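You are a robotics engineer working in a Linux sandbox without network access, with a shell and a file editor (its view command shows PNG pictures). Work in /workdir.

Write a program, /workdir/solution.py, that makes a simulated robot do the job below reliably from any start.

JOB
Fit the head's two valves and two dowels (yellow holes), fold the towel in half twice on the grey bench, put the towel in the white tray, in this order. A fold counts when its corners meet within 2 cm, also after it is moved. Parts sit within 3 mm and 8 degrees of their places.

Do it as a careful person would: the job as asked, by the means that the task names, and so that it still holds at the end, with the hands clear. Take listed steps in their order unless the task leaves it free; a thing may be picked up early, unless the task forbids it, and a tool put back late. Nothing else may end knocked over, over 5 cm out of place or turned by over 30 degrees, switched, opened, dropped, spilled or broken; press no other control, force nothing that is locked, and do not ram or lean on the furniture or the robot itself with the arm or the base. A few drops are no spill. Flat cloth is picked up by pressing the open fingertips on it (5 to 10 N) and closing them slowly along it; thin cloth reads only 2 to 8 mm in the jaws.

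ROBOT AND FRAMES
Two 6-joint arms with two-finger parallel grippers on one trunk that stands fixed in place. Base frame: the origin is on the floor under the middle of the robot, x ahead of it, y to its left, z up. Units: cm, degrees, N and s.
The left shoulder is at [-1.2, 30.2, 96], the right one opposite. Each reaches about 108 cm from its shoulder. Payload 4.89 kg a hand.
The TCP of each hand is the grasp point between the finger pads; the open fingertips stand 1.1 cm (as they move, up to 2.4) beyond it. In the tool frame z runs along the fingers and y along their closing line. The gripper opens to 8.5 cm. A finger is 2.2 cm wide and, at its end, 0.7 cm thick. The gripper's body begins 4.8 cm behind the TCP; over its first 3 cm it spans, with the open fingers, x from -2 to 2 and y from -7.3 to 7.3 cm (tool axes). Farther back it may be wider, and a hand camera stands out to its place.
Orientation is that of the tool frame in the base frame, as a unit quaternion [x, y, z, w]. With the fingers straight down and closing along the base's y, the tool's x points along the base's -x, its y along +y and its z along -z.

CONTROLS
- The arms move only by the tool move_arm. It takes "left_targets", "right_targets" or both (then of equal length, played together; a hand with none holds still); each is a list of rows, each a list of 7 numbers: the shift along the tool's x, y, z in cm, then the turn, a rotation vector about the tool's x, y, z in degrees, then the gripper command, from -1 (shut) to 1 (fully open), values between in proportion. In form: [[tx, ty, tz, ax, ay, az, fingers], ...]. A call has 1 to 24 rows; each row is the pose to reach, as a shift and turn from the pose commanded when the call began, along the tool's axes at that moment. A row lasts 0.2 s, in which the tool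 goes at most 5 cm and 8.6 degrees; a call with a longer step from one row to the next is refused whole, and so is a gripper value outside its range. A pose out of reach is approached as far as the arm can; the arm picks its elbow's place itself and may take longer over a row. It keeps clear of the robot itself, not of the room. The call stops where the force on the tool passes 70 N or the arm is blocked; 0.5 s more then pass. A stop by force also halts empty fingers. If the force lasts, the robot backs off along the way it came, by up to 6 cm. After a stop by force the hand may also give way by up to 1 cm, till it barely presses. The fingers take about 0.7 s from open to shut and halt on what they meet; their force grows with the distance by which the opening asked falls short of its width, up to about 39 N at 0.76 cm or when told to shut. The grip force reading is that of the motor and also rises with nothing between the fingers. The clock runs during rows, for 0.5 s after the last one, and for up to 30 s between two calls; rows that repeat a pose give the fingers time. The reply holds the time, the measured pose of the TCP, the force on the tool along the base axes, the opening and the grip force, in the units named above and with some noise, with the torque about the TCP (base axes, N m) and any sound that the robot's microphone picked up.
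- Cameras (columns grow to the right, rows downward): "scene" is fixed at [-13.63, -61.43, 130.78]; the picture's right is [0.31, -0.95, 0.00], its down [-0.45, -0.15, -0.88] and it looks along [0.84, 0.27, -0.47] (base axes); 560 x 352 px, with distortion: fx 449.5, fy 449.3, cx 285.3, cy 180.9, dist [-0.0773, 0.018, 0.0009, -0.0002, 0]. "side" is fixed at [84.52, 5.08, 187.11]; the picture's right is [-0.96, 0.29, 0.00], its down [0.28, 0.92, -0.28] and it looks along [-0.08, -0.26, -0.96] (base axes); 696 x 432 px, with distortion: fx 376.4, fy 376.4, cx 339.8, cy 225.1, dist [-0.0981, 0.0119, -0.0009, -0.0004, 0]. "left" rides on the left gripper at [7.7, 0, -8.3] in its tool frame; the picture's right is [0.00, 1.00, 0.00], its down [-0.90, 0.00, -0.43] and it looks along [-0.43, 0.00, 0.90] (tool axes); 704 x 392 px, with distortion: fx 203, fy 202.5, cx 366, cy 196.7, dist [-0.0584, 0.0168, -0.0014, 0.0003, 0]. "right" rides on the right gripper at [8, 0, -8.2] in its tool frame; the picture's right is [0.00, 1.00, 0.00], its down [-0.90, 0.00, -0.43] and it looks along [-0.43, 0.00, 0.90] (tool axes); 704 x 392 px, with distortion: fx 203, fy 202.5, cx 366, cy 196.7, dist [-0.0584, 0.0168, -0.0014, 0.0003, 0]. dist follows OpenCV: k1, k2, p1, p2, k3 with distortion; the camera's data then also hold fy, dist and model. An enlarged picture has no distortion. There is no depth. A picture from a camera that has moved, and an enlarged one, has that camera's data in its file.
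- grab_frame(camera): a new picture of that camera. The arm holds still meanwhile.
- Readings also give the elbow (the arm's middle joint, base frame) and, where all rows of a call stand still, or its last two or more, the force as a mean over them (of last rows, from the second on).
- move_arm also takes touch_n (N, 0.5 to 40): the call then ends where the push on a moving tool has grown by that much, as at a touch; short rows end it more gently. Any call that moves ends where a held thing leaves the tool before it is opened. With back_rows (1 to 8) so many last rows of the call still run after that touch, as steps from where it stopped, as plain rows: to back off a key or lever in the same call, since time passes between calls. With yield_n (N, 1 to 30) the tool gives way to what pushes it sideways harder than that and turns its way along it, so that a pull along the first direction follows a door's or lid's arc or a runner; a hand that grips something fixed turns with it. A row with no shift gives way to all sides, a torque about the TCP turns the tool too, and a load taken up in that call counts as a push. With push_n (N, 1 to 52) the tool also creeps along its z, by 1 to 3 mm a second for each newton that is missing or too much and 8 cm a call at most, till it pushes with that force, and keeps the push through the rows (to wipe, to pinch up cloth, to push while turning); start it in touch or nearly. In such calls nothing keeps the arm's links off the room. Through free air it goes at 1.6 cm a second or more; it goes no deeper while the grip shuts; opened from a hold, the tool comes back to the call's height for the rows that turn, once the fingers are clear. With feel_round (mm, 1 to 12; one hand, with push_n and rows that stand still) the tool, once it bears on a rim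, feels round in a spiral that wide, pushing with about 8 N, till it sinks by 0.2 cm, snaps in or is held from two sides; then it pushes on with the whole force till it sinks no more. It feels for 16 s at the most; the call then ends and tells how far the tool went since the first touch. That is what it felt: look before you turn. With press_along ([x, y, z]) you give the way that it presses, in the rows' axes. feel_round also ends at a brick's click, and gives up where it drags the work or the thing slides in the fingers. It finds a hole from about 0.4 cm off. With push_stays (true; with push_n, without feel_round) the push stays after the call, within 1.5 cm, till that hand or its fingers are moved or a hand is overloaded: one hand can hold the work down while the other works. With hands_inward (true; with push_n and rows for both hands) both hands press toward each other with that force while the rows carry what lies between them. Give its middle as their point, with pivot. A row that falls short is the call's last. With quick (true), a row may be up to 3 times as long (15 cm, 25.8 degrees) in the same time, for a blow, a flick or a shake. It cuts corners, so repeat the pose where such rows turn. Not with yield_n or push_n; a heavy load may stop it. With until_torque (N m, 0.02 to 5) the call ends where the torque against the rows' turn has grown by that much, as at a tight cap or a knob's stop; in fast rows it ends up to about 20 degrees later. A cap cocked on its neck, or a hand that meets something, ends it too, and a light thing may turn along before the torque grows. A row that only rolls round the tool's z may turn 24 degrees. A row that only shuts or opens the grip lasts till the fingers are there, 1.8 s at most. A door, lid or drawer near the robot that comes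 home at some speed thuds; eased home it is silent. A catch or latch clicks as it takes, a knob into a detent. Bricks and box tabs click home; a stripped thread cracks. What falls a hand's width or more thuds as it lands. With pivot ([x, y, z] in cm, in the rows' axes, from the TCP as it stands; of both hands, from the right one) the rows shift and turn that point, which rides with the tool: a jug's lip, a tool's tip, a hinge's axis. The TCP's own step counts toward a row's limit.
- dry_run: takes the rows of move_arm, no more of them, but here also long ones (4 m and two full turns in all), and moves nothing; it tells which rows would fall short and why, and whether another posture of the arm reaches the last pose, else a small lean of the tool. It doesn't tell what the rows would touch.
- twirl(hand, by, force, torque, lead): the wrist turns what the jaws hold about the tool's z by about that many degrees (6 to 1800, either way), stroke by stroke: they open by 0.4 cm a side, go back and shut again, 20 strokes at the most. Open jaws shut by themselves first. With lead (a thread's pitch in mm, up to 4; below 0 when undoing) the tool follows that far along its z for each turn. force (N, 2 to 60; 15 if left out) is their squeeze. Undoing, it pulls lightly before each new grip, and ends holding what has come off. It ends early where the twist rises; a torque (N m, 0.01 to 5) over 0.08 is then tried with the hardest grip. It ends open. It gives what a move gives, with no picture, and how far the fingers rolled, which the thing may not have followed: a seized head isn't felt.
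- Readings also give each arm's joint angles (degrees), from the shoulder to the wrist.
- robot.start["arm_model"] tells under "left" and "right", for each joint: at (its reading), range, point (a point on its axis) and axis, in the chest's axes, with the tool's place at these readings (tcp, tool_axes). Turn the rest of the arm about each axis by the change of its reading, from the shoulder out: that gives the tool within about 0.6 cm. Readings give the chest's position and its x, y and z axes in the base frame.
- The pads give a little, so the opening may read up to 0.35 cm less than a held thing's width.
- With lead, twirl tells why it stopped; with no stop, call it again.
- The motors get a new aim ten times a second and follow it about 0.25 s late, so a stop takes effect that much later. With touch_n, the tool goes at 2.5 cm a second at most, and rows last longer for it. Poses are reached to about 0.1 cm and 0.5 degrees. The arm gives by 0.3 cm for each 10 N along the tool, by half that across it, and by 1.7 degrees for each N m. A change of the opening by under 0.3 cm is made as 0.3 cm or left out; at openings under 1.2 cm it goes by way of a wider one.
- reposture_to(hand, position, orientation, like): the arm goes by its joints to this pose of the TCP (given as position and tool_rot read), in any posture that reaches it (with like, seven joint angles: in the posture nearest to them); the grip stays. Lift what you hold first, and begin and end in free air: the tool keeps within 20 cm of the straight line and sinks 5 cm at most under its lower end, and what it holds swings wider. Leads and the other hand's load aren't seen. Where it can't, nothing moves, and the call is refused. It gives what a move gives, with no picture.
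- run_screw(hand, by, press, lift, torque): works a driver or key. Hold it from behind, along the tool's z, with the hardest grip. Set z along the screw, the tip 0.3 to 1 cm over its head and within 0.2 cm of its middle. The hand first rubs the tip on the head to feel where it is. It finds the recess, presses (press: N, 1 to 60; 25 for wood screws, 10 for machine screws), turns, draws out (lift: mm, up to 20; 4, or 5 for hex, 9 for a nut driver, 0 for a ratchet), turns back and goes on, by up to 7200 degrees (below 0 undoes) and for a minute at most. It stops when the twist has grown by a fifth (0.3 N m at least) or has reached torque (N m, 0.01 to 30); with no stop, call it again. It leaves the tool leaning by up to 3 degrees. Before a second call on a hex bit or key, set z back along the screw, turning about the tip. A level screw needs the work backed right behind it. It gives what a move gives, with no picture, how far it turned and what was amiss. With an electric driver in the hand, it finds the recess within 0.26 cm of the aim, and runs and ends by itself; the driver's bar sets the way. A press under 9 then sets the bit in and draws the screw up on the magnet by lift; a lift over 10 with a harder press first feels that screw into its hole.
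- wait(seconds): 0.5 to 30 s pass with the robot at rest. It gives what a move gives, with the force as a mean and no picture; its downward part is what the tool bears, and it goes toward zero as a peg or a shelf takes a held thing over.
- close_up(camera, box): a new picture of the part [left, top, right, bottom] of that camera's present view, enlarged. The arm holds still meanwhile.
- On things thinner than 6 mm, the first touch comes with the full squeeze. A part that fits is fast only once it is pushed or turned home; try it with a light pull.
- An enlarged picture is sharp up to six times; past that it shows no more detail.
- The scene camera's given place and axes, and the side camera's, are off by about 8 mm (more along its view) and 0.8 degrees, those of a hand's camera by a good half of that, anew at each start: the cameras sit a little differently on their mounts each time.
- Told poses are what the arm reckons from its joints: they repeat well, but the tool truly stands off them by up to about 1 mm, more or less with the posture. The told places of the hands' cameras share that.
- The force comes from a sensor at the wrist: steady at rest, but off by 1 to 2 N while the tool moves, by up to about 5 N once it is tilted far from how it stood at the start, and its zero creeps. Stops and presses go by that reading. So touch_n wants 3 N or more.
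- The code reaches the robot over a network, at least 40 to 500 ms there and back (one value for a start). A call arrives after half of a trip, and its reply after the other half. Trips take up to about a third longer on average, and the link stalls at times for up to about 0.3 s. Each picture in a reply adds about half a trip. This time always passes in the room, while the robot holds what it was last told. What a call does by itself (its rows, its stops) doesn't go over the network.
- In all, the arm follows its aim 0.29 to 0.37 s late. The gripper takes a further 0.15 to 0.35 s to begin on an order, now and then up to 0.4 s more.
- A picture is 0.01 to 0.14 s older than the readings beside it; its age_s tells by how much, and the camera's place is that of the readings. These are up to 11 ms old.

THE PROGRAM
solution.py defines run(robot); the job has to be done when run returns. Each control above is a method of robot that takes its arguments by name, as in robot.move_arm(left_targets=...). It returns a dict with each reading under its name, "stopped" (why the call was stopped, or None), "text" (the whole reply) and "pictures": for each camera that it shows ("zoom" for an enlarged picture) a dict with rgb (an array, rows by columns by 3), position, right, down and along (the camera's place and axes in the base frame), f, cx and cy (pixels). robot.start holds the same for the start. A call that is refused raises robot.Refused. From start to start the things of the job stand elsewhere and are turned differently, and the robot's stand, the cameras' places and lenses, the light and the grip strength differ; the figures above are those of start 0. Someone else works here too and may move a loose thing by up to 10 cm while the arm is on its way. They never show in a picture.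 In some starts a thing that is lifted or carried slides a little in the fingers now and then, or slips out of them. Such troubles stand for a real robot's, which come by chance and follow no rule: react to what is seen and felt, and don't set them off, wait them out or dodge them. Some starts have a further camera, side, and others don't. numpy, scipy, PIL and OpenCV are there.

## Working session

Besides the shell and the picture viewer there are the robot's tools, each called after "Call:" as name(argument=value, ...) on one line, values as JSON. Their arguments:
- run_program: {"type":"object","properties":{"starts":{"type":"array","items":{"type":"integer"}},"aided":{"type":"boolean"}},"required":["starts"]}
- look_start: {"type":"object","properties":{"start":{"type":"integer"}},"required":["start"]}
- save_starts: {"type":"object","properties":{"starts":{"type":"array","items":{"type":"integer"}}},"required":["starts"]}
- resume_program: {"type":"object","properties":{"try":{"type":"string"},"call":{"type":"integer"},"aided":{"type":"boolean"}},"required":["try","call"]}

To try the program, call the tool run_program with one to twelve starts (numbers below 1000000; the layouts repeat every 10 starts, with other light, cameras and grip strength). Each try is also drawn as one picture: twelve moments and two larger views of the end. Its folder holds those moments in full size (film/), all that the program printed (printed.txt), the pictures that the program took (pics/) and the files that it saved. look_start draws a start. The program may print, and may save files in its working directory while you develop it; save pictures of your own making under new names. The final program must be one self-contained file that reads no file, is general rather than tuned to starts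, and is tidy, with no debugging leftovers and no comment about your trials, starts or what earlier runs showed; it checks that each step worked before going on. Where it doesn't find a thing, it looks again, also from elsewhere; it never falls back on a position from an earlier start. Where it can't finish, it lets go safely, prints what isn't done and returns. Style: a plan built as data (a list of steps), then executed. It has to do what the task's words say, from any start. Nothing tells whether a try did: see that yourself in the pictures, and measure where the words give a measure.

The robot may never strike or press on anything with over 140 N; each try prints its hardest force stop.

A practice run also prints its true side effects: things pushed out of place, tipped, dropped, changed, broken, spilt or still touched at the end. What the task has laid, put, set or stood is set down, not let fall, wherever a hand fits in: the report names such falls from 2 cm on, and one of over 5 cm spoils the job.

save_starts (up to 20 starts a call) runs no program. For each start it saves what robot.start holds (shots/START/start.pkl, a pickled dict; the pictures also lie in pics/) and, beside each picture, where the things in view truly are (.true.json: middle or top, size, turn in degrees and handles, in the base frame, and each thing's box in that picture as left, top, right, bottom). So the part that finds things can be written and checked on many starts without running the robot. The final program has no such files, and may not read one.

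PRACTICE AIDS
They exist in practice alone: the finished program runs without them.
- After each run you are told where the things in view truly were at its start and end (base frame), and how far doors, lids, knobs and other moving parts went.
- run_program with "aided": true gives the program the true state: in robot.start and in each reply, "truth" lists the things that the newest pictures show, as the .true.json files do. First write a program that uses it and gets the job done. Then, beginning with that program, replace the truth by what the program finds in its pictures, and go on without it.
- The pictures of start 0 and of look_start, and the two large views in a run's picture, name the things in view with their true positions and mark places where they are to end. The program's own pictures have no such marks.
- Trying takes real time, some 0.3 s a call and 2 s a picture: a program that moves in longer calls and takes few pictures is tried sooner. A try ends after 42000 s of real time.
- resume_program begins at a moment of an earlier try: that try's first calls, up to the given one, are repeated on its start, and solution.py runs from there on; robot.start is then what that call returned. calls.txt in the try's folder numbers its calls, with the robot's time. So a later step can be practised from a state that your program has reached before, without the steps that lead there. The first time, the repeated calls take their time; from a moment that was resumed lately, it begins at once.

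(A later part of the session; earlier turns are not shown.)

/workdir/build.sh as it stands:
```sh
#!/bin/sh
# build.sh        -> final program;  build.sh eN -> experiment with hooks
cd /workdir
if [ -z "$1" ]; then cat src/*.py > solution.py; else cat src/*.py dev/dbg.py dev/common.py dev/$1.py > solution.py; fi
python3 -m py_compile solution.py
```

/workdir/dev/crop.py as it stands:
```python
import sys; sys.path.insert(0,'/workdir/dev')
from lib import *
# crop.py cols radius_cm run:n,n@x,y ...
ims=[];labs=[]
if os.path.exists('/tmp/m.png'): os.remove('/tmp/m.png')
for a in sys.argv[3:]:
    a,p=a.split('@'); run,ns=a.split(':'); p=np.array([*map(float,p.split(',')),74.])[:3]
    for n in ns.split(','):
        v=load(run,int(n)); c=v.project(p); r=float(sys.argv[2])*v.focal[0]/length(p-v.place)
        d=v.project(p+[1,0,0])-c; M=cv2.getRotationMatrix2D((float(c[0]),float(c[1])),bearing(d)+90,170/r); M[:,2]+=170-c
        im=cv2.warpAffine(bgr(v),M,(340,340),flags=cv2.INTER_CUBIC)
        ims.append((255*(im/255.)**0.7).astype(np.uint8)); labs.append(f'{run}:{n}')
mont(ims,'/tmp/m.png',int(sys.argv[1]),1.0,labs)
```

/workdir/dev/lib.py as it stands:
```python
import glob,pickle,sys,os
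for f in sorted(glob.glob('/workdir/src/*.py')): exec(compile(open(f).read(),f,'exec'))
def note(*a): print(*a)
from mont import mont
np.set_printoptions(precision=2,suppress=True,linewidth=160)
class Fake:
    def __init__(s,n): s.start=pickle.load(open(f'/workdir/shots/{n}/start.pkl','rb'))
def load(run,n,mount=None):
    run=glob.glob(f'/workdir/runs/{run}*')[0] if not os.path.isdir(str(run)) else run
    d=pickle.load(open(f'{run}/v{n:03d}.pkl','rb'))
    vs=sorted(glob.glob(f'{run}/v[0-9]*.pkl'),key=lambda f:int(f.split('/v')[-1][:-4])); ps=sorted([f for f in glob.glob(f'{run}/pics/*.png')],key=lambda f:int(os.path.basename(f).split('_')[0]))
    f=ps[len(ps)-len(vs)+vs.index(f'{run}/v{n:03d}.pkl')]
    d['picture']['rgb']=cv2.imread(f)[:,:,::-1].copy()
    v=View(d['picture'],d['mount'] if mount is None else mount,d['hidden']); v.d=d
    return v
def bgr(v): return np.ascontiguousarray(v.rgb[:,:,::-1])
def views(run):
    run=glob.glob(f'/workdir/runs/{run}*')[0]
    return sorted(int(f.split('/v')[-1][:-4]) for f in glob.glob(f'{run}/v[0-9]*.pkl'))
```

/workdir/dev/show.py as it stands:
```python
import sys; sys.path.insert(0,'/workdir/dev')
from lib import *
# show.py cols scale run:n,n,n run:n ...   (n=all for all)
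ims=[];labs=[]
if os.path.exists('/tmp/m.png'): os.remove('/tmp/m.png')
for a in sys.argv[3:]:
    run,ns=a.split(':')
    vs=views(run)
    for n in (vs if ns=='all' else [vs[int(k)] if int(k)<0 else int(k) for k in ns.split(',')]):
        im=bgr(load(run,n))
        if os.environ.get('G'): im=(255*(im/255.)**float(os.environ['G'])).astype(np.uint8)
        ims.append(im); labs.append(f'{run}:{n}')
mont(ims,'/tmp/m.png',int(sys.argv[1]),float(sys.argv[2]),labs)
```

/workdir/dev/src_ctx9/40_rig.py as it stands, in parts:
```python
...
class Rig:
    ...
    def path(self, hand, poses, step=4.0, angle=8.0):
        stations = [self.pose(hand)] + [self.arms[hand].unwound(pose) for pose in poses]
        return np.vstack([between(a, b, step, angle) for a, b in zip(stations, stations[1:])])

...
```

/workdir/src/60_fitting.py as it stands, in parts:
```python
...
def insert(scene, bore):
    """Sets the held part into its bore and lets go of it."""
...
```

Call:
resume_program(try="079_start63", call=151, aided=true)

```text
start 63: the program ran to its end; ended at 312 s after 18 calls; force stops 0; side effects: none; picture: runs/083_start63/film.png
truly, at the start (base frame, cm): scraped cylinder head middle [72.7, -37.9, 78.0], turned -70.0 degrees; big lapped valve middle [72.6, -72.2, 73.8], turned -55.0 degrees; small lapped valve middle [71.4, -58.5, 73.7], turned 133.0 degrees; dowel sleeve middle [61.5, -53.4, 77.6], turned -90.0 degrees; dowel sleeve middle [61.5, -56.8, 77.6], turned -90.0 degrees; towel middle [77.8, -14.3, 74.7], its own corners [[75.9, -19.8, 73.1], [87.4, -20.1, 76.1], [87.9, -2.1, 73.5], [63.0, -10.3, 73.1]], 34% lying open; grey bench top [83.4, -28.8, 73.0], turned -90.0 degrees; white tray top [95.7, -53.8, 73.4], turned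 -90.0 degrees; valve block middle [66.3, -55.1, 75.2], turned -90.0 degrees
truly, at the end (base frame, cm): scraped cylinder head middle [72.9, -37.6, 78.0], turned -70.0 degrees; big lapped valve middle [73.1, -38.2, 77.8], turned -174.0 degrees; small lapped valve middle [70.2, -39.0, 77.7], turned 35.0 degrees; dowel sleeve middle [61.5, -53.4, 77.6], turned -90.0 degrees; dowel sleeve middle [61.5, -56.8, 77.6], turned -90.0 degrees; towel middle [77.8, -14.3, 74.7], its own corners [[75.9, -19.8, 73.1], [87.4, -20.1, 76.1], [87.9, -2.1, 73.5], [63.0, -10.3, 73.1]], 34% lying open; grey bench top [83.4, -28.8, 73.0], turned -90.0 degrees; white tray top [95.7, -53.8, 73.4], turned -90.0 degrees; valve block middle [66.3, -55.1, 75.2], turned -90.0 degrees; white tray middle [95.7, -53.8, 74.4], turned -90.0 degrees
```

```bash
cd /workdir && d=$(ls -d runs/* | tail -1); tr -d "[]'" < $d/log.txt | cut -c1-150
```

```text
1 286s up 0.01, -0.03, -1.29, 0.0, 0.0, 0.0 -2.2, -2.2, 2.2
2 288s let go 1.31 1.27 -4.6, -3.3, -0.4
4 292s STEP press the second valve home
7 294s seat big valve < big l -0.05, 0.02, -0.02 tilt 0 0 > 0.0, 0.74, 0.0 1.100000023841858
11 306s pressed -0.05 -2.3, 0.7, 9.4
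12 308s pressed -0.04 -0.7, 0.2, 3.4
16 312s seat big valve < big l -0.04, 0.01, -0.02 tilt 0 0 > -0.0, 0.74, 0.0 1.090000033378601
```

```bash
cd /workdir
./build.sh e36
```

```text
(no output)
```

Call:
run_program(starts=[70,71,72,73,74,75,76,77,78,79,80,81], aided=true)

```text
start 70: the program ran to its end; ended at 1223 s after 554 calls; force stops 0; side effects: none; picture: runs/084_start70/film.png
truly, at the start (base frame, cm): scraped cylinder head middle [69.5, -38.2, 78.0], turned -144.0 degrees; big lapped valve middle [66.7, -69.8, 73.8], turned 112.0 degrees; small lapped valve middle [75.7, -69.7, 73.7], turned 166.0 degrees; dowel sleeve middle [63.4, -57.9, 77.6], turned -94.0 degrees; dowel sleeve middle [63.1, -61.3, 77.6], turned -94.0 degrees; towel middle [84.3, -5.0, 74.8], its own corners [[82.3, -8.0, 73.1], [85.6, -15.5, 75.6], [96.4, -8.4, 73.1], [78.0, 8.6, 73.1]], 30% lying open; grey bench top [83.4, -28.8, 73.0], turned -90.0 degrees; white tray top [96.5, -58.4, 73.4], turned -89.0 degrees; valve block middle [68.0, -59.9, 75.2], turned -94.0 degrees
truly, at the end (base frame, cm): scraped cylinder head middle [69.6, -38.1, 78.0], turned -145.0 degrees; big lapped valve middle [69.2, -38.4, 77.7], turned 15.0 degrees; small lapped valve middle [67.6, -35.8, 77.7], turned -141.0 degrees; dowel sleeve middle [72.8, -38.6, 83.2], turned -63.0 degrees; dowel sleeve middle [64.3, -35.5, 83.2], turned 62.0 degrees; towel middle [95.9, -58.4, 73.8], its own corners [[103.2, -48.6, 73.8], [103.3, -48.6, 73.7], [103.1, -48.6, 73.5], [101.8, -48.1, 74.1]], 25% lying open; grey bench top [83.4, -28.8, 73.0], turned -90.0 degrees; white tray top [96.5, -58.4, 73.4], turned -89.0 degrees; valve block middle [68.0, -59.9, 75.2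], turned -94.0 degrees
spread the towel: the fingers missed the towel
spread the towel: the right hand has lost the towel
spread the towel: the towel does not lie open
spread the towel: the towel's near edge does not lie flat

start 71: the program ran to its end; ended at 1058 s after 488 calls; force stops 0; side effects: none; picture: runs/084_start71/film.png
truly, at the start (base frame, cm): scraped cylinder head middle [69.0, -43.2, 78.0], turned 30.0 degrees; big lapped valve middle [77.9, -66.5, 73.8], turned 117.0 degrees; small lapped valve middle [64.7, -70.2, 73.7], turned 1.0 degrees; dowel sleeve middle [63.5, -61.9, 77.6], turned -124.0 degrees; dowel sleeve middle [61.6, -64.7, 77.6], turned -124.0 degrees; towel middle [80.6, -11.6, 74.8], its own corners [[75.5, -13.7, 73.1], [86.4, -21.8, 76.5], [88.4, -14.0, 73.1], [75.3, 2.6, 73.1]], 31% lying open; grey bench top [83.5, -28.8, 73.0], turned -90.0 degrees; white tray top [96.6, -51.7, 73.4], turned -88.0 degrees
truly, at the end (base frame, cm): scraped cylinder head middle [69.2, -42.8, 78.0], turned 29.0 degrees; big lapped valve middle [69.7, -42.6, 77.8], turned -36.0 degrees; small lapped valve middle [71.0, -45.3, 77.7], turned -106.0 degrees; dowel sleeve middle [66.0, -42.0, 83.2], turned -94.0 degrees; towel middle [95.9, -51.9, 73.9], its own corners [[102.6, -41.8, 74.3], [99.7, -42.3, 73.5], [103.3, -42.2, 73.5], [103.5, -42.1, 73.6]], 26% lying open; grey bench top [83.5, -28.8, 73.0], turned -90.0 degrees; white tray top [96.6, -51.7, 73.4], turned -88.0 degrees; valve block middle [66.5, -66.1, 75.2], turned -124.0 degrees
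set the first valve into its guide: the right hand did not arrive (stopped in row 1 (right hand): the arm was blocked (forearm on something outside); the commanded pose is now the measured one)
set the second valve into its guide: the right hand did not arrive (stopped in row 7 (right hand): the arm was blocked (forearm on something outside); the commanded pose is now the measured one)
set the second valve into its guide: the right hand did not arrive (stopped in row 3 (right hand): the arm was blocked; the commanded pose is now the measured one)
set the second valve into its guide: the right hand did not arrive (stopped in row 3 (right hand): the arm was blocked; the commanded pose is now the measured one)

start 72: the program ran to its end; ended at 969 s after 473 calls; force stops 0; side effects: none; picture: runs/084_start72/film.png
truly, at the start (base frame, cm): scraped cylinder head middle [67.6, -44.4, 78.0], turned 116.0 degrees; big lapped valve middle [80.9, -67.0, 73.8], turned -42.0 degrees; small lapped valve middle [57.9, -70.1, 73.4], turned 103.0 degrees; dowel sleeve middle [69.0, -61.5, 77.6], turned -89.0 degrees; dowel sleeve middle [69.1, -64.9, 77.6], turned -89.0 degrees; towel middle [80.0, -12.6, 75.0], its own corners [[78.7, -17.0, 73.1], [86.2, -21.5, 74.8], [89.7, -5.8, 73.1], [68.3, 0.0, 73.1]], 33% lying open; grey bench top [83.4, -28.8, 73.0], turned -90.0 degrees; white tray top [95.7, -53.8, 73.4], turned -90.0 degrees
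truly, at the end (base frame, cm): scraped cylinder head middle [67.9, -43.9, 78.0], turned 114.0 degrees; big lapped valve middle [67.7, -43.4, 77.8], turned -110.0 degrees; small lapped valve middle [70.6, -42.3, 77.7], turned 9.0 degrees; dowel sleeve middle [71.4, -39.1, 83.2], turned -130.0 degrees; towel middle [95.6, -54.3, 73.8], its own corners [[103.0, -44.7, 73.9], [99.9, -44.8, 73.5], [104.0, -45.2, 73.6], [103.7, -45.2, 73.7]], 26% lying open; grey bench top [83.4, -28.8, 73.0], turned -90.0 degrees; white tray top [95.7, -53.8, 73.4], turned -90.0 degrees; valve block middle [73.8, -63.1, 75.2], turned -89.0 degrees

start 73: the program ran to its end; ended at 1006 s after 510 calls; force stops 0; side effects: none; picture: runs/084_start73/film.png
truly, at the start (base frame, cm): scraped cylinder head middle [72.7, -37.9, 78.0], turned -70.0 degrees; big lapped valve middle [72.6, -72.2, 73.8], turned -55.0 degrees; small lapped valve middle [71.4, -58.5, 73.7], turned 133.0 degrees; dowel sleeve middle [61.5, -53.4, 77.6], turned -90.0 degrees; dowel sleeve middle [61.5, -56.8, 77.6], turned -90.0 degrees; towel middle [77.8, -14.3, 74.7], its own corners [[75.9, -19.8, 73.1], [87.4, -20.1, 76.1], [87.9, -2.1, 73.5], [63.0, -10.3, 73.1]], 34% lying open; grey bench top [83.4, -28.8, 73.0], turned -90.0 degrees; white tray top [95.7, -53.8, 73.4], turned -90.0 degrees; valve block middle [66.3, -55.1, 75.2], turned -90.0 degrees
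truly, at the end (base frame, cm): scraped cylinder head middle [72.7, -37.9, 78.0], turned -70.0 degrees; big lapped valve middle [72.9, -38.4, 77.8], turned 86.0 degrees; small lapped valve middle [70.0, -39.3, 77.7], turned -9.0 degrees; dowel sleeve middle [68.9, -42.5, 83.2], turned 151.0 degrees; dowel sleeve middle [74.1, -35.0, 83.2], turned -90.0 degrees; towel middle [95.0, -53.5, 73.8], its own corners [[102.1, -43.3, 74.2], [101.7, -43.7, 73.5], [102.5, -43.9, 73.8], [102.9, -43.7, 74.1]], 27% lying open; grey bench top [83.4, -28.8, 73.0], turned -90.0 degrees; white tray top [95.7, -53.8, 73.4], turned -90.0 degrees; valve block middle [66.3, -55.1, 75.2], turned -90.0 degrees
set the first valve into its guide: the small valve is not in the fingers
spread the towel: the fingers missed the towel

start 74: the program ran to its end; ended at 998 s after 476 calls; force stops 0; side effects: none; picture: runs/084_start74/film.png
truly, at the start (base frame, cm): scraped cylinder head middle [68.7, -32.7, 78.0], turned 25.0 degrees; big lapped valve middle [78.5, -69.7, 73.8], turned 129.0 degrees; small lapped valve middle [70.9, -66.8, 73.7], turned -114.0 degrees; dowel sleeve middle [66.5, -54.1, 77.6], turned -72.0 degrees; dowel sleeve middle [67.5, -57.3, 77.6], turned -72.0 degrees; towel middle [80.1, -4.1, 75.0], its own corners [[80.7, -8.8, 73.1], [91.7, -9.0, 76.1], [86.3, 2.3, 73.1], [65.4, 0.1, 73.1]], 32% lying open; grey bench top [83.4, -28.8, 73.0], turned -90.0 degrees; white tray top [96.7, -55.9, 73.4], turned -91.0 degrees
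truly, at the end (base frame, cm): scraped cylinder head middle [68.7, -32.9, 78.0], turned 24.0 degrees; big lapped valve middle [69.3, -32.7, 77.8], turned -179.0 degrees; small lapped valve middle [70.3, -35.6, 77.7], turned -37.0 degrees; dowel sleeve middle [73.5, -36.4, 83.2], turned -9.0 degrees; dowel sleeve middle [65.8, -31.7, 83.2], turned 53.0 degrees; towel middle [96.5, -55.6, 73.7], its own corners [[104.4, -46.2, 73.8], [104.4, -46.1, 73.6], [104.3, -46.0, 73.5], [103.3, -45.7, 74.0]], 26% lying open; grey bench top [83.4, -28.8, 73.0], turned -90.0 degrees; white tray top [96.7, -55.9, 73.4], turned -91.0 degrees; valve block middle [71.6, -54.2, 75.2], turned -72.0 degrees
set the first valve into its guide: the small valve is not in the fingers
spread the towel: the towel's near edge does not lie flat

start 75: the program ran to its end; ended at 239 s after 138 calls; force stops 0; side effects: none; picture: runs/084_start75/film.png
truly, at the start (base frame, cm): scraped cylinder head middle [75.7, -48.3, 78.0], turned -90.0 degrees; big lapped valve middle [60.9, -47.3, 73.8], turned -162.0 degrees; small lapped valve middle [92.4, -68.5, 73.7], turned -175.0 degrees; dowel sleeve middle [64.6, -63.1, 77.6], turned -101.0 degrees; dowel sleeve middle [63.9, -66.5, 77.6], turned -101.0 degrees; towel middle [83.0, -3.6, 74.7], its own corners [[80.9, -6.7, 73.1], [88.9, -13.1, 75.4], [98.5, -2.0, 73.2], [74.7, 9.6, 73.1]], 31% lying open; grey bench top [83.4, -28.8, 73.0], turned -90.0 degrees; white tray top [95.9, -47.5, 73.4], turned -90.0 degrees; valve block middle [69.0, -65.7, 75.2], turned -101.0 degrees
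truly, at the end (base frame, cm): scraped cylinder head middle [75.7, -48.3, 78.0], turned -90.0 degrees; big lapped valve middle [60.9, -47.3, 73.8], turned -162.0 degrees; small lapped valve middle [92.4, -68.5, 73.7], turned -175.0 degrees; dowel sleeve middle [64.6, -63.1, 77.6], turned -101.0 degrees; dowel sleeve middle [63.9, -66.5, 77.6], turned -101.0 degrees; towel middle [83.0, -3.6, 74.7], its own corners [[80.9, -6.7, 73.1], [88.9, -13.1, 75.4], [98.5, -2.0, 73.2], [74.7, 9.6, 73.1]], 31% lying open; grey bench top [83.4, -28.8, 73.0], turned -90.0 degrees; white tray top [95.9, -47.5, 73.4], turned -90.0 degrees; valve block middle [69.0, -65.7, 75.2], turned -101.0 degrees
set the first valve into its guide: the views of the yellow holes disagree
set the first valve into its guide: the views of the yellow holes disagree
set the first valve into its guide: the views of the yellow holes disagree
set the first valve into its guide: the views of the yellow holes disagree
set the first valve into its guide: the views of the yellow holes disagree
set the first valve into its guide: the views of the yellow holes disagree
set the first valve into its guide: the views of the yellow holes disagree
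set the first valve into its guide: the views of the yellow holes disagree
set the first valve into its guide: the views of the yellow holes disagree
not done: set the first valve into its guide
not done: press the first valve home
not done: set the second valve into its guide
not done: press the second valve home
not done: set the first dowel into its hole
not done: press the first dowel home
not done: set the second dowel into its hole
not done: press the second dowel home
not done: spread the towel
not done: fold the towel in half
not done: fold the towel in half again
not done: put the towel in the tray

start 76: the program ran to its end; ended at 1139 s after 519 calls; force stops 0; side effects: none; picture: runs/084_start76/film.png
truly, at the start (base frame, cm): scraped cylinder head middle [70.4, -42.0, 78.0], turned -14.0 degrees; big lapped valve middle [76.3, -59.1, 73.8], turned -70.0 degrees; small lapped valve middle [62.7, -59.8, 73.7], turned 86.0 degrees; dowel sleeve middle [68.7, -65.1, 77.6], turned -93.0 degrees; dowel sleeve middle [68.5, -68.5, 77.6], turned -93.0 degrees; towel middle [76.1, -12.8, 74.9], its own corners [[75.7, -16.2, 73.1], [83.9, -20.7, 75.8], [84.2, -5.9, 73.1], [63.2, -5.2, 73.1]], 29% lying open; grey bench top [83.4, -28.8, 73.0], turned -90.0 degrees; white tray top [94.6, -52.8, 73.4], turned -91.0 degrees; valve block middle [73.4, -67.1, 75.2], turned -93.0 degrees
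truly, at the end (base frame, cm): scraped cylinder head middle [70.2, -41.9, 78.0], turned -14.0 degrees; big lapped valve middle [70.7, -42.1, 77.8], turned 141.0 degrees; small lapped valve middle [69.8, -45.0, 77.7], turned -72.0 degrees; dowel sleeve middle [68.5, -39.2, 83.2], turned -102.0 degrees; towel middle [93.9, -52.5, 73.8], its own corners [[100.8, -42.4, 73.9], [100.4, -42.9, 73.5], [101.9, -43.2, 73.8], [101.7, -42.9, 73.9]], 27% lying open; grey bench top [83.4, -28.8, 73.0], turned -90.0 degrees; white tray top [94.6, -52.8, 73.4], turned -91.0 degrees; valve block middle [73.4, -67.1, 75.2], turned -93.0 degrees
spread the towel: the towel's near edge does not lie flat
spread the towel: the towel's near edge does not lie flat

start 77: the program ran to its end; ended at 1518 s after 705 calls; force stops 0; side effects: none; picture: runs/084_start77/film.png
truly, at the start (base frame, cm): scraped cylinder head middle [69.0, -36.9, 78.0], turned 57.0 degrees; big lapped valve middle [82.4, -61.4, 73.8], turned 4.0 degrees; small lapped valve middle [69.1, -55.0, 73.7], turned -34.0 degrees; dowel sleeve middle [64.0, -64.8, 77.6], turned -79.0 degrees; dowel sleeve middle [64.6, -68.1, 77.6], turned -79.0 degrees; towel middle [85.4, -5.6, 74.7], its own corners [[84.4, -10.0, 73.1], [90.6, -15.5, 75.3], [91.8, -2.9, 73.4], [73.1, 5.1, 73.1]], 33% lying open; grey bench top [83.5, -28.8, 73.0], turned -90.0 degrees; white tray top [97.1, -55.2, 73.4], turned -90.0 degrees; valve block middle [69.0, -65.6, 75.2], turned -79.0 degrees
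truly, at the end (base frame, cm): scraped cylinder head middle [69.0, -37.1, 78.0], turned 56.0 degrees; big lapped valve middle [69.4, -36.7, 77.7], turned -167.0 degrees; small lapped valve middle [71.8, -38.5, 77.7], turned -8.0 degrees; dowel sleeve middle [74.9, -37.5, 83.2], turned 95.0 degrees; dowel sleeve middle [65.8, -37.7, 83.2], turned -113.0 degrees; towel middle [96.8, -55.2, 73.8], its own corners [[105.1, -46.4, 73.8], [105.0, -46.2, 73.7], [104.4, -46.1, 73.5], [104.3, -46.0, 74.0]], 26% lying open; grey bench top [83.5, -28.8, 73.0], turned -90.0 degrees; white tray top [97.1, -55.2, 73.4], turned -90.0 degrees; valve block middle [69.0, -65.6, 75.2], turned -79.0 degrees
spread the towel: the fingers missed the towel
spread the towel: the towel's near edge does not lie flat
spread the towel: the towel's near edge does not lie flat
spread the towel: the towel's near edge does not lie flat
spread the towel: the towel's near edge does not lie flat
spread the towel: the towel's near edge does not lie flat
spread the towel: the towel's near edge does not lie flat
spread the towel: the towel's near edge does not lie flat

start 78: the program ran to its end; ended at 963 s after 462 calls; force stops 0; side effects: none; picture: runs/084_start78/film.png
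truly, at the start (base frame, cm): scraped cylinder head middle [71.2, -43.4, 78.0], turned -162.0 degrees; big lapped valve middle [63.7, -71.4, 73.8], turned 120.0 degrees; small lapped valve middle [57.3, -61.9, 73.3], turned 70.0 degrees; dowel sleeve middle [71.7, -60.0, 77.6], turned -95.0 degrees; dowel sleeve middle [71.4, -63.4, 77.6], turned -95.0 degrees; towel middle [72.9, -8.4, 74.8], its own corners [[71.3, -12.4, 73.1], [81.4, -16.8, 75.7], [85.6, -1.4, 73.1], [61.6, 1.9, 73.1]], 33% lying open; grey bench top [83.4, -28.8, 73.0], turned -90.0 degrees; white tray top [96.8, -51.6, 73.4], turned -92.0 degrees
truly, at the end (base frame, cm): scraped cylinder head middle [71.2, -43.3, 78.0], turned -163.0 degrees; big lapped valve middle [70.7, -43.4, 77.8], turned -15.0 degrees; small lapped valve middle [69.9, -40.4, 77.7], turned 32.0 degrees; dowel sleeve middle [66.8, -39.2, 83.2], turned -91.0 degrees; towel middle [96.7, -51.2, 73.7], its own corners [[104.1, -41.5, 74.1], [103.9, -41.6, 73.5], [105.0, -41.8, 73.6], [104.4, -41.9, 74.0]], 27% lying open; grey bench top [83.4, -28.8, 73.0], turned -90.0 degrees; white tray top [96.8, -51.6, 73.4], turned -92.0 degrees; valve block middle [76.3, -62.2, 75.2], turned -95.0 degrees
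set the first valve into its guide: the right hand did not arrive (stopped in row 10 (right hand): the held thing left the tool; the commanded pose is now the measured one)

start 79: the program ran to its end; ended at 1256 s after 567 calls; force stops 0; side effects: none; picture: runs/084_start79/film.png
truly, at the start (base frame, cm): scraped cylinder head middle [68.0, -43.0, 78.0], turned 64.0 degrees; big lapped valve middle [67.8, -70.5, 73.8], turned -82.0 degrees; small lapped valve middle [78.0, -64.7, 73.7], turned 173.0 degrees; dowel sleeve middle [64.4, -61.2, 77.6], turned -82.0 degrees; dowel sleeve middle [64.8, -64.6, 77.6], turned -82.0 degrees; towel middle [79.3, -6.9, 74.7], its own corners [[78.3, -9.4, 73.1], [84.6, -16.0, 75.9], [92.5, -3.9, 73.1], [70.6, 5.3, 73.1]], 31% lying open; grey bench top [83.4, -28.8, 73.0], turned -90.0 degrees; white tray top [96.1, -48.6, 73.4], turned -89.0 degrees; valve block middle [69.3, -62.3, 75.2], turned -82.0 degrees
truly, at the end (base frame, cm): scraped cylinder head middle [68.0, -42.8, 78.0], turned 62.0 degrees; big lapped valve middle [68.3, -42.3, 77.8], turned -72.0 degrees; small lapped valve middle [70.9, -43.9, 77.7], turned -2.0 degrees; dowel sleeve middle [74.0, -42.6, 83.2], turned -91.0 degrees; dowel sleeve middle [65.0, -43.7, 83.2], turned 39.0 degrees; towel middle [95.6, -48.0, 73.8], its own corners [[103.3, -38.5, 73.8], [102.8, -38.3, 73.7], [103.0, -38.2, 73.6], [102.5, -38.1, 74.0]], 27% lying open; grey bench top [83.4, -28.8, 73.0], turned -90.0 degrees; white tray top [96.1, -48.6, 73.4], turned -89.0 degrees; valve block middle [69.3, -62.3, 75.2], turned -82.0 degrees
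set the first valve into its guide: the small valve did not find its bore
spread the towel: the towel's near edge does not lie flat
spread the towel: the towel's near edge does not lie flat
spread the towel: the towel's near edge does not lie flat

start 80: the program ran to its end; ended at 1523 s after 692 calls; force stops 0; side effects: none; picture: runs/084_start80/film.png
truly, at the start (base frame, cm): scraped cylinder head middle [69.5, -38.2, 78.0], turned -144.0 degrees; big lapped valve middle [66.7, -69.8, 73.8], turned 112.0 degrees; small lapped valve middle [75.7, -69.7, 73.7], turned 166.0 degrees; dowel sleeve middle [63.4, -57.9, 77.6], turned -94.0 degrees; dowel sleeve middle [63.1, -61.3, 77.6], turned -94.0 degrees; towel middle [84.3, -5.0, 74.8], its own corners [[82.3, -8.0, 73.1], [85.6, -15.5, 75.6], [96.4, -8.4, 73.1], [78.0, 8.6, 73.1]], 30% lying open; white tray top [96.5, -58.4, 73.4], turned -89.0 degrees; valve block middle [68.0, -59.9, 75.2], turned -94.0 degrees
truly, at the end (base frame, cm): scraped cylinder head middle [74.5, -31.5, 78.0], turned -154.0 degrees; big lapped valve middle [74.0, -31.7, 77.8], turned 9.0 degrees; small lapped valve middle [72.8, -28.9, 77.7], turned -158.0 degrees; dowel sleeve middle [77.5, -32.6, 83.2], turned -75.0 degrees; dowel sleeve middle [69.6, -28.2, 83.2], turned -57.0 degrees; towel middle [82.9, -2.2, 73.7], its own corners [[64.2, -15.2, 73.1], [68.1, 12.2, 75.2], [93.3, 7.6, 73.6], [94.2, -5.2, 73.1]], 63% lying open; white tray top [96.5, -58.4, 73.4], turned -89.0 degrees; valve block middle [68.0, -59.9, 75.2], turned -94.0 degrees
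press the first valve home: the small valve is not yet home
press the first valve home: the small valve is not yet home
press the first valve home: the small valve is not yet home
spread the towel: the right hand has lost the towel
spread the towel: the towel does not lie open
spread the towel: the towel does not lie open
spread the towel: the towel does not lie open
spread the towel: the towel does not lie open
spread the towel: the towel does not lie open
spread the towel: the towel does not lie open
spread the towel: the towel's near edge does not lie flat
spread the towel: the towel's near edge does not lie flat
spread the towel: the fingers missed the towel
spread the towel: the towel's near edge does not lie flat
spread the towel: the towel's near edge does not lie flat
not done: spread the towel
not done: fold the towel in half
not done: fold the towel in half again
not done: put the towel in the tray

start 81: the program ran to its end; ended at 1026 s after 469 calls; force stops 0; side effects: none; picture: runs/084_start81/film.png
truly, at the start (base frame, cm): scraped cylinder head middle [69.0, -43.2, 78.0], turned 30.0 degrees; big lapped valve middle [77.9, -66.5, 73.8], turned 117.0 degrees; small lapped valve middle [64.7, -70.2, 73.7], turned 1.0 degrees; dowel sleeve middle [63.5, -61.9, 77.6], turned -124.0 degrees; dowel sleeve middle [61.6, -64.7, 77.6], turned -124.0 degrees; towel middle [80.6, -11.6, 74.8], its own corners [[75.5, -13.7, 73.1], [86.4, -21.8, 76.5], [88.4, -14.0, 73.1], [75.3, 2.6, 73.1]], 31% lying open; grey bench top [83.5, -28.8, 73.0], turned -90.0 degrees; white tray top [96.6, -51.7, 73.4], turned -88.0 degrees; valve block middle [66.5, -66.1, 75.2], turned -124.0 degrees
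truly, at the end (base frame, cm): scraped cylinder head middle [69.1, -42.9, 78.0], turned 29.0 degrees; big lapped valve middle [69.7, -42.6, 77.8], turned -47.0 degrees; small lapped valve middle [71.0, -45.4, 77.7], turned -108.0 degrees; dowel sleeve middle [74.3, -45.9, 83.2], turned -73.0 degrees; dowel sleeve middle [66.0, -42.0, 83.2], turned -93.0 degrees; towel middle [96.2, -51.2, 73.7], its own corners [[103.3, -41.2, 73.9], [103.2, -41.1, 73.7], [102.8, -41.2, 73.5], [102.7, -41.0, 74.1]], 26% lying open; grey bench top [83.5, -28.8, 73.0], turned -90.0 degrees; white tray top [96.6, -51.7, 73.4], turned -88.0 degrees; valve block middle [66.5, -66.1, 75.2], turned -124.0 degrees
spread the towel: the towel's near edge does not lie flat
```

```bash
cd /workdir; for s in 71 72 70 73; do echo "== $s"; sed -n '/STEP fold the towel in half$/,$p' runs/084_start$s/log.txt | grep -E "TOWEL|taken|ahead|tips|drawn|packet|SETBACK|STEP|   \[" | tr -d "[]'" | sed 's/, /,/g' | cut -c1-170; done
```

```text
== 71
378 762s STEP fold the towel in half
   379 None {hardest press of base,trunk or arm so far: 65 N,stops so far: 4}
   380 None {hardest press of base,trunk or arm so far: 65 N,stops so far: 4}
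   381 None {hardest press of base,trunk or arm so far: 65 N,stops so far: 4}
   383 None {hardest press of base,trunk or arm so far: 65 N,stops so far: 4}
   384 None {hardest press of base,trunk or arm so far: 65 N,stops so far: 4}
   385 None {hardest press of base,trunk or arm so far: 65 N,stops so far: 4}
   386 None {hardest press of base,trunk or arm so far: 65 N,stops so far: 4}
   387 None {hardest press of base,trunk or arm so far: 65 N,stops so far: 4}
   389 None {hardest press of base,trunk or arm so far: 65 N,stops so far: 4}
   390 None {hardest press of base,trunk or arm so far: 65 N,stops so far: 4}
   391 None {hardest press of base,trunk or arm so far: 65 N,stops so far: 4}
   392 None {hardest press of base,trunk or arm so far: 65 N,stops so far: 4}
   393 None {hardest press of base,trunk or arm so far: 65 N,stops so far: 4}
   394 None {hardest press of base,trunk or arm so far: 65 N,stops so far: 4}
   395 None {hardest press of base,trunk or arm so far: 65 N,stops so far: 4}
   396 None {hardest press of base,trunk or arm so far: 65 N,stops so far: 4}
396 820s taken right,2.6,-0.7,8.1,0.19 left,2.4,-2.6,-0.4,0.19
  TOWEL taken 55.7,5.3,74.0,55.3,-23.6,74.5,92.9,-24.6,73.1,96.0,2.3,73.1 0.93 75.0
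   398 None {hardest press of base,trunk or arm so far: 65 N,stops so far: 4}
   399 None {hardest press of base,trunk or arm so far: 65 N,stops so far: 4}
   400 None {hardest press of base,trunk or arm so far: 65 N,stops so far: 4}
   401 None {hardest press of base,trunk or arm so far: 65 N,stops so far: 4}
402 840s ahead -2.32
   403 None {hardest press of base,trunk or arm so far: 65 N,stops so far: 4}
   404 None {hardest press of base,trunk or arm so far: 65 N,stops so far: 4}
406 847s tips 61.03,4.71,73.2,62.48,-25.17,73.2
  TOWEL  65.9,5.2,80.8,65.5,-23.7,81.3,62.3,-24.8,73.8,61.1,4.5,73.3 0.51 81.3
   407 None {hardest press of base,trunk or arm so far: 65 N,stops so far: 4}
409 852s drawn 0.0
  TOWEL  61.7,4.1,75.4,62.5,-24.7,75.8,61.8,-24.8,73.8,60.9,4.5,73.3 0.5 75.8
   410 None {hardest press of base,trunk or arm so far: 65 N,stops so far: 4}
   411 None {hardest press of base,trunk or arm so far: 65 N,stops so far: 4}
   412 None {hardest press of base,trunk or arm so far: 65 N,stops so far: 4}
   413 None {hardest press of base,trunk or arm so far: 65 N,stops so far: 4}
   415 None {hardest press of base,trunk or arm so far: 65 N,stops so far: 4}
   417 None {hardest press of base,trunk or arm so far: 65 N,stops so far: 4}
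  TOWEL  60.8,4.1,73.6,62.0,-25.0,73.4,61.6,-24.7,73.1,60.9,4.6,73.3 0.51 74.3
418 873s packet 81.11,5.23,60.86,4.29,61.78,-25.13,82.09,-24.53 -0.32,0.04,-0.28,0.37 -0.24 0.29 0.0
418 873s STEP fold the towel in half again
418 873s packet 81.11,5.23,60.86,4.29,61.78,-25.13,82.09,-24.53 -0.32,0.04,-0.28,0.37 -0.24 0.29 0.0
   419 None {hardest press of base,trunk or arm so far: 65 N,stops so far: 4}
   420 None {hardest press of base,trunk or arm so far: 65 N,stops so far: 4}
   422 None {hardest press of base,trunk or arm so far: 65 N,stops so far: 4}
   423 None {hardest press of base,trunk or arm so far: 65 N,stops so far: 4}
   424 None {hardest press of base,trunk or arm so far: 65 N,stops so far: 4}
   425 None {hardest press of base,trunk or arm so far: 65 N,stops so far: 4}
   426 None {hardest press of base,trunk or arm so far: 65 N,stops so far: 4}
   427 None {hardest press of base,trunk or arm so far: 65 N,stops so far: 4}
   428 None {hardest press of base,trunk or arm so far: 65 N,stops so far: 4}
   429 None {hardest press of base,trunk or arm so far: 65 N,stops so far: 4}
   430 None {hardest press of base,trunk or arm so far: 65 N,stops so far: 4}
430 907s taken right,3.5,-1.2,8.1,0.27 left,3.4,-2.1,3.8,0.27
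  TOWEL taken 55.0,-18.7,74.8,84.0,-19.4,73.4,83.7,-19.9,73.1,54.7,-18.6,74.8 0.5 74.8
   432 None {hardest press of base,trunk or arm so far: 65 N,stops so far: 4}
   433 None {hardest press of base,trunk or arm so far: 65 N,stops so far: 4}
   434 None {hardest press of base,trunk or arm so far: 65 N,stops so far: 4}
   435 None {hardest press of base,trunk or arm so far: 65 N,stops so far: 4}
436 924s ahead -0.65
   437 None {hardest press of base,trunk or arm so far: 65 N,stops so far: 4}
   438 None {hardest press of base,trunk or arm so far: 65 N,stops so far: 4}
440 930s tips 63.59,1.01,73.2,63.19,-19.1,73.2
  TOWEL  67.1,-18.8,81.5,63.6,-18.6,73.1,63.3,-19.1,73.2,66.8,-18.7,81.5 0.27 81.5
   441 None {hardest press of base,trunk or arm so far: 65 N,stops so far: 4}
443 934s drawn 0.23
  TOWEL  63.3,-18.8,76.0,62.9,-18.5,73.1,62.6,-19.1,73.2,63.1,-18.7,76.0 0.26 76.0 SPREAD 2.94
   444 None {hardest press of base,trunk or arm so far: 65 N,stops so far: 4}
   445 None {hardest press of base,trunk or arm so far: 65 N,stops so far: 4}
   446 None {hardest press of base,trunk or arm so far: 65 N,stops so far: 4}
   447 None {hardest press of base,trunk or arm so far: 65 N,stops so far: 4}
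   449 None {hardest press of base,trunk or arm so far: 65 N,stops so far: 4}
   451 None {hardest press of base,trunk or arm so far: 65 N,stops so far: 4}
  TOWEL  62.8,-18.9,74.0,62.9,-18.5,73.1,62.6,-19.1,73.2,62.2,-18.8,73.6 0.26 75.1 SPREAD 0.99
452 955s packet 78.03,1.11,63.43,1.74,62.19,-19.03,77.41,-19.73 -0.09,0.21,0.54,0.24 -0.28 0.1 0.0
452 955s STEP put the towel in the tray
452 955s packet 78.03,1.11,63.43,1.74,62.19,-19.03,77.41,-19.73 -0.09,0.21,0.54,0.24 -0.28 0.1 0.0
   453 None {hardest press of base,trunk or arm so far: 65 N,stops so far: 4}
   454 None {hardest press of base,trunk or arm so far: 65 N,stops so far: 4}
   456 None {hardest press of base,trunk or arm so far: 65 N,stops so far: 4}
   457 None {hardest press of base,trunk or arm so far: 65 N,stops so far: 4}
   458 None {hardest press of base,trunk or arm so far: 65 N,stops so far: 4}
   459 None {hardest press of base,trunk or arm so far: 65 N,stops so far: 4}
   460 None {hardest press of base,trunk or arm so far: 65 N,stops so far: 4}
   461 None {hardest press of base,trunk or arm so far: 65 N,stops so far: 4}
   462 None {hardest press of base,trunk or arm so far: 65 N,stops so far: 4}
   463 None {hardest press of base,trunk or arm so far: 65 N,stops so far: 4}
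   464 None {hardest press of base,trunk or arm so far: 65 N,stops so far: 4}
464 992s taken right,4.4,-1.5,11.7,0.32
  TOWEL taken 75.3,-16.3,74.0,75.0,-16.2,73.1,75.5,-16.5,73.2,75.3,-16.9,73.6 0.25 75.0 SPREAD 0.95
   466 None {hardest press of base,trunk or arm so far: 65 N,stops so far: 4}
   467 None {hardest press of base,trunk or arm so far: 65 N,stops so far: 4}
   468 None {hardest press of base,trunk or arm so far: 65 N,stops so far: 4}
   469 None {hardest press of base,trunk or arm so far: 65 N,stops so far: 4}
   470 None {hardest press of base,trunk or arm so far: 65 N,stops so far: 4}
   471 None {hardest press of base,trunk or arm so far: 65 N,stops so far: 4}
   472 None {hardest press of base,trunk or arm so far: 65 N,stops so far: 4}
   473 None {hardest press of base,trunk or arm so far: 65 N,stops so far: 4}
   475 None {hardest press of base,trunk or arm so far: 65 N,stops so far: 4}
   476 None {hardest press of base,trunk or arm so far: 65 N,stops so far: 4}
   477 None {hardest press of base,trunk or arm so far: 65 N,stops so far: 4}
   478 None {hardest press of base,trunk or arm so far: 65 N,stops so far: 4}
   479 None {hardest press of base,trunk or arm so far: 65 N,stops so far: 4}
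   480 None {hardest press of base,trunk or arm so far: 65 N,stops so far: 4}
   482 None {hardest press of base,trunk or arm so far: 65 N,stops so far: 4}
   484 None {hardest press of base,trunk or arm so far: 65 N,stops so far: 4}
  TOWEL  102.6,-41.8,74.3,99.7,-42.3,73.5,103.3,-42.2,73.5,103.5,-42.1,73.6 0.26 75.1 SPREAD 3.81
485 1050s packet 88.71,-62.4,102.76,-62.1,102.94,-42.0,88.58,-42.01 -0.66,-0.5,-0.34,-0.2 -0.31 0.41 0.0
   486 None {hardest press of base,trunk or arm so far: 65 N,stops so far: 4}
   487 None {hardest press of base,trunk or arm so far: 65 N,stops so far: 4}
   488 None {hardest press of base,trunk or arm so far: 65 N,stops so far: 4}
== 72
363 690s STEP fold the towel in half
381 746s taken right,1.4,0.0,6.3,0.21 left,0.6,0.0,2.5,0.15
  TOWEL taken 55.7,6.0,74.0,55.3,-23.3,74.5,85.5,-24.4,75.0,91.1,3.1,73.1 0.8 75.2
387 766s ahead -3.82
391 773s tips 59.71,4.73,73.2,60.53,-24.64,73.2
  TOWEL  64.6,5.8,80.8,64.1,-23.3,81.1,60.4,-24.5,73.4,59.6,4.5,73.3 0.51 81.1
394 777s drawn 0.25
  TOWEL  60.5,4.9,75.4,60.6,-24.2,75.5,59.9,-24.5,73.4,59.5,4.6,73.3 0.51 75.5
  TOWEL  59.9,5.0,73.3,60.2,-24.3,73.5,59.8,-24.5,73.1,59.5,4.6,73.1 0.52 74.1
403 796s packet 79.9,5.49,59.76,4.88,59.95,-24.67,80.4,-24.31 -0.45,0.15,-0.15,0.4 -0.21 0.29 0.0
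403 796s STEP fold the towel in half again
403 796s packet 79.9,5.49,59.76,4.88,59.95,-24.67,80.4,-24.31 -0.45,0.15,-0.15,0.4 -0.21 0.29 0.0
415 828s taken right,2.1,-1.6,8.3,0.25 left,1.9,-0.8,8.3,0.25
  TOWEL taken 54.9,-18.6,74.9,83.9,-19.6,73.5,84.2,-19.9,73.1,55.3,-19.1,74.6 0.51 74.9
421 844s ahead -1.25
425 849s tips 64.19,2.02,73.2,62.59,-18.29,73.2
  TOWEL  66.4,-18.8,81.5,63.3,-18.2,73.1,62.5,-18.3,73.4,66.7,-19.3,81.2 0.26 81.5
428 853s drawn 0.1
  TOWEL  62.8,-17.9,76.0,62.9,-18.1,73.1,62.1,-18.2,73.4,63.2,-18.4,75.6 0.26 76.0 SPREAD 2.91
  TOWEL  62.2,-17.9,73.8,62.8,-18.1,73.1,62.0,-18.1,73.4,62.4,-18.4,73.4 0.26 74.9 SPREAD 0.94
437 872s packet 78.62,1.25,64.02,2.01,62.17,-18.4,76.76,-19.55 -0.08,-0.11,-0.06,0.29 -0.33 0.13 0.0
437 872s STEP put the towel in the tray
437 872s packet 78.62,1.25,64.02,2.01,62.17,-18.4,76.76,-19.55 -0.08,-0.11,-0.06,0.29 -0.33 0.13 0.0
449 906s taken right,2.3,-0.6,8.7,0.32
  TOWEL taken 74.6,-17.1,73.7,74.9,-16.5,73.1,74.9,-17.3,73.4,75.1,-16.9,73.4 0.26 75.0 SPREAD 0.9
  TOWEL  103.0,-44.7,73.9,99.9,-44.8,73.5,104.0,-45.2,73.6,103.7,-45.2,73.7 0.26 75.5 SPREAD 4.12
470 962s packet 87.42,-64.37,101.58,-65.29,103.57,-44.96,88.82,-43.83 -0.51,-0.17,0.09,-0.01 -0.47 0.3 0.0
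== 70
443 938s STEP fold the towel in half
461 996s taken right,-1.0,-0.5,2.6,0.21 left,-1.5,-1.0,1.8,0.16
  TOWEL taken 83.7,8.6,73.3,83.6,-14.5,73.2,55.8,-20.9,74.1,55.6,7.9,74.1 0.81 76.1
467 1015s ahead -4.42
471 1022s tips 60.19,9.6,73.2,59.9,-19.49,73.2
  TOWEL  60.6,10.0,73.1,60.0,-19.2,73.1,63.9,-20.9,80.9,63.6,8.0,81.2 0.51 81.2
474 1026s drawn 0.36
  TOWEL  60.3,10.1,73.1,59.8,-19.2,73.1,60.5,-19.4,75.5,60.5,9.4,75.7 0.51 75.7
  TOWEL  60.1,10.0,73.1,59.8,-19.3,73.1,60.2,-19.6,73.8,60.0,9.4,73.4 0.51 74.0
483 1045s packet 80.58,10.25,60.14,10.25,59.75,-19.62,80.28,-19.63 -0.17,0.48,-0.06,0.48 -0.3 0.19 0.0
483 1045s STEP fold the towel in half again
483 1045s packet 80.58,10.25,60.14,10.25,59.75,-19.62,80.28,-19.63 -0.17,0.48,-0.06,0.48 -0.3 0.19 0.0
495 1077s taken right,0.7,-0.5,8.8,0.28 left,-1.0,-0.9,4.2,0.28
  TOWEL taken 55.3,-16.3,74.6,84.4,-16.9,73.1,84.7,-16.5,73.8,55.8,-16.4,74.4 0.5 74.6
501 1094s ahead -1.18
505 1098s tips 62.87,3.82,73.2,62.84,-16.46,73.2
  TOWEL  67.0,-16.4,81.3,63.0,-16.2,73.8,63.1,-16.3,73.1,67.4,-16.5,81.1 0.27 81.3
508 1102s drawn 0.49
  TOWEL  63.2,-16.5,75.8,62.3,-16.1,73.8,62.4,-16.2,73.1,63.6,-16.6,75.6 0.26 75.8 SPREAD 2.83
  TOWEL  62.4,-16.5,73.5,62.3,-16.2,73.4,62.4,-16.2,73.1,63.1,-16.5,73.8 0.26 74.6 SPREAD 1.03
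517 1122s packet 77.57,4.1,62.85,4.31,62.22,-16.35,76.9,-16.66 0.02,0.08,-0.01,0.17 -0.2 0.14 0.0
517 1122s STEP put the towel in the tray
517 1122s packet 77.57,4.1,62.85,4.31,62.22,-16.35,76.9,-16.66 0.02,0.08,-0.01,0.17 -0.2 0.14 0.0
529 1157s taken right,1.0,-0.8,9.3,0.32
  TOWEL taken 75.5,-13.9,73.5,75.3,-14.1,73.4,75.3,-13.9,73.1,75.5,-13.3,73.8 0.25 74.8 SPREAD 0.94
  TOWEL  103.2,-48.6,73.8,103.3,-48.6,73.7,103.1,-48.6,73.5,101.8,-48.1,74.1 0.25 75.0 SPREAD 1.63
551 1216s packet 88.43,-68.93,102.6,-68.95,102.99,-48.3,88.43,-48.39 -0.53,0.05,-0.14,-0.06 -0.37 0.23 0.0
== 73
400 729s STEP fold the towel in half
418 783s taken right,-1.1,-1.4,7.4,0.18 left,-0.2,0.7,5.3,0.18
  TOWEL taken 55.5,5.6,74.4,55.3,-23.4,74.5,96.3,-23.8,73.4,96.5,5.3,73.1 0.98 74.5
424 802s ahead -1.27
428 809s tips 61.84,4.8,73.2,62.99,-24.73,73.2
  TOWEL  66.7,5.7,81.2,66.4,-23.3,81.3,63.1,-24.2,73.1,61.7,4.6,73.3 0.51 81.3
431 813s drawn 0.05
  TOWEL  62.1,4.7,75.6,62.9,-24.2,75.7,62.4,-24.4,73.1,61.4,4.7,73.2 0.51 75.7
  TOWEL  61.4,4.6,73.9,62.4,-24.6,73.4,62.2,-24.4,73.1,61.4,4.7,73.1 0.51 74.1
440 832s packet 81.93,5.33,61.78,4.77,62.33,-24.79,82.58,-24.33 -0.44,0.17,-0.35,0.26 -0.21 0.38 0.0
440 832s STEP fold the towel in half again
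440 832s packet 81.93,5.33,61.78,4.77,62.33,-24.79,82.58,-24.33 -0.44,0.17,-0.35,0.26 -0.21 0.38 0.0
452 864s taken right,-0.3,-2.0,10.5,0.22 left,0.6,0.6,9.3,0.22
  TOWEL taken 55.0,-19.1,74.9,84.2,-19.2,73.4,84.0,-19.4,73.1,55.2,-19.2,74.7 0.51 74.9
458 880s ahead -0.78
462 884s tips 64.05,2.01,73.2,62.88,-18.34,73.2
  TOWEL  67.2,-19.2,81.5,63.5,-18.4,73.1,63.1,-18.4,73.5,67.3,-19.3,81.3 0.28 81.5
465 888s drawn 0.0
  TOWEL  63.1,-18.4,75.9,63.5,-18.4,73.1,63.0,-18.4,73.5,63.3,-18.5,75.7 0.25 76.0 SPREAD 2.83
  TOWEL  62.6,-18.4,73.9,63.4,-18.4,73.1,63.0,-18.4,73.4,62.6,-18.5,73.6 0.26 74.7 SPREAD 1.13
474 909s packet 78.25,1.69,63.48,1.92,62.46,-18.44,77.35,-19.12 0.07,-0.22,0.2,0.23 -0.22 0.18 0.0
474 909s STEP put the towel in the tray
474 909s packet 78.25,1.69,63.48,1.92,62.46,-18.44,77.35,-19.12 0.07,-0.22,0.2,0.23 -0.22 0.18 0.0
486 944s taken right,0.8,-1.8,12.4,0.33
  TOWEL taken 75.3,-17.0,73.9,75.3,-16.2,73.1,75.3,-16.6,73.4,75.4,-17.1,73.7 0.25 75.1 SPREAD 1.13
  TOWEL  102.1,-43.3,74.2,101.7,-43.7,73.5,102.5,-43.9,73.8,102.9,-43.7,74.1 0.27 75.0 SPREAD 1.34
507 999s packet 87.4,-63.83,101.44,-64.2,102.56,-43.76,87.43,-43.26 -0.66,-0.13,0.44,-0.03 -0.25 0.21 0.0
```

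```bash
cd /workdir && cat dev/stow.sh dev/e43.py dev/e46.py; python3 dev/crop.py 3 13 084_start72:465,467,469@96,-54,74 084_start71:480,482,484@96,-52,74 2>&1 | tail -1; python3 - <<'EOF'
import sys; sys.path.insert(0,'/workdir/dev')
from lib import *
print(views('084_start72')[-6:],views('084_start71')[-6:])
EOF
```

```text
#!/bin/sh
# stow.sh RUN : build e43 for the stow's "taken" moment of that run, and tell the call
cd /workdir; ./build.sh ${2:-e43}; python3 - "$1" <<'P'
import sys,glob,pickle,re
d=glob.glob('runs/'+sys.argv[1]+'*')[0]
n=[int(l.split()[0]) for l in open(d+'/log.txt') if re.match(r"\d+ \d+s taken \['right'",l) and 'left' not in l][0]
v=pickle.load(open(f'{d}/v{n+1:03d}.pkl','rb')); last=sorted(glob.glob(d+'/v[0-9]*.pkl'))[-1]
m=pickle.load(open(last,'rb'))['mount'].round(3).tolist()
holes=[t['centre'][:2] for t in v['truth'] if 'dowel' in t['name']]
k=int(d.split('start')[1])%10
open('solution.py','a').write(f"HOLES={holes};MR={m};TRAY={k}\nif length(np.subtract(HOLES[0],HOLES[1])-np.subtract(*CAL[TRAY][0])[:2])>12: HOLES=HOLES[::-1]\n")
print(d,n,holes)
P
# resume at "taken" of the stow with stepwise truth: append HOLES,MR,TRAY
def carry(rig, poses, step):
    for p in poses:
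        rig.move(RIGHT,p,step=step); rig.look(RIGHT); note('carry',None,p); tw(rig)
def take_edge(*a): pass
def edge_to_take(*a): return 0,0
def run(robot):
    rig,scene=resumed(robot,0)
    rig.mounts[RIGHT]=np.array(MR,float)
    scene.note_head(Head(at_height(HOLES,DECK)))
    rig.obstacles['tray']=Tray((*TRAYS[TRAY][:2],BENCH+1.4),TRAY_SIZE,TRAYS[TRAY][2])
    attempt(scene,'stow',stow)
# resume at "taken" of the stow, production motion: append HOLES,MR,TRAY
_carry=carry
def carry(rig, poses, step):
    _carry(rig,poses,step); rig.look(RIGHT); tw(rig)
def take_edge(*a): pass
def edge_to_take(*a): return 0,0
def run(robot):
    rig,scene=resumed(robot,0)
    rig.mounts[RIGHT]=np.array(MR,float)
    scene.note_head(Head(at_height(HOLES,DECK)))
    rig.obstacles['tray']=Tray((*TRAYS[TRAY][:2],BENCH+1.4),TRAY_SIZE,TRAYS[TRAY][2])
    attempt(scene,'stow',stow)
FileNotFoundError: [Errno 2] No such file or directory: '/workdir/runs/084_start72/v465.pkl'
[440, 450, 459, 466, 468, 470] [455, 465, 474, 481, 483, 485]
```

```bash
cd /workdir && python3 dev/crop.py 3 14 084_start72:466,468,470@96,-54,74 084_start71:481,483,485@96,-52,74 2>&1 | tail -1; cp /tmp/m.png /tmp/a.png; python3 dev/show.py 2 1 084_start72:459 084_start71:474; sed -i 's/and not a.startswith(.stopped.)}/and not a.startswith(("stopped","hardest press","stops so far"))}/' dev/dbg.py; sed -i "s/holes=\[t\['centre'\]\[:2\] for t in v\['truth'\] if 'dowel' in t\['name'\]\]/holes=[[float(x) for x in re.findall(r'-?\\\\d+\\\\.\\\\d+',l)[:4]] for l in open(d+'\/log.txt') if ' calibrated ' in l][-1]; holes=[holes[:2],holes[2:]]/" dev/stow.sh; dev/stow.sh 084_start72 e43
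```

```text
runs/084_start72 449 [[66.62, -47.45], [70.94, -39.46]]
```

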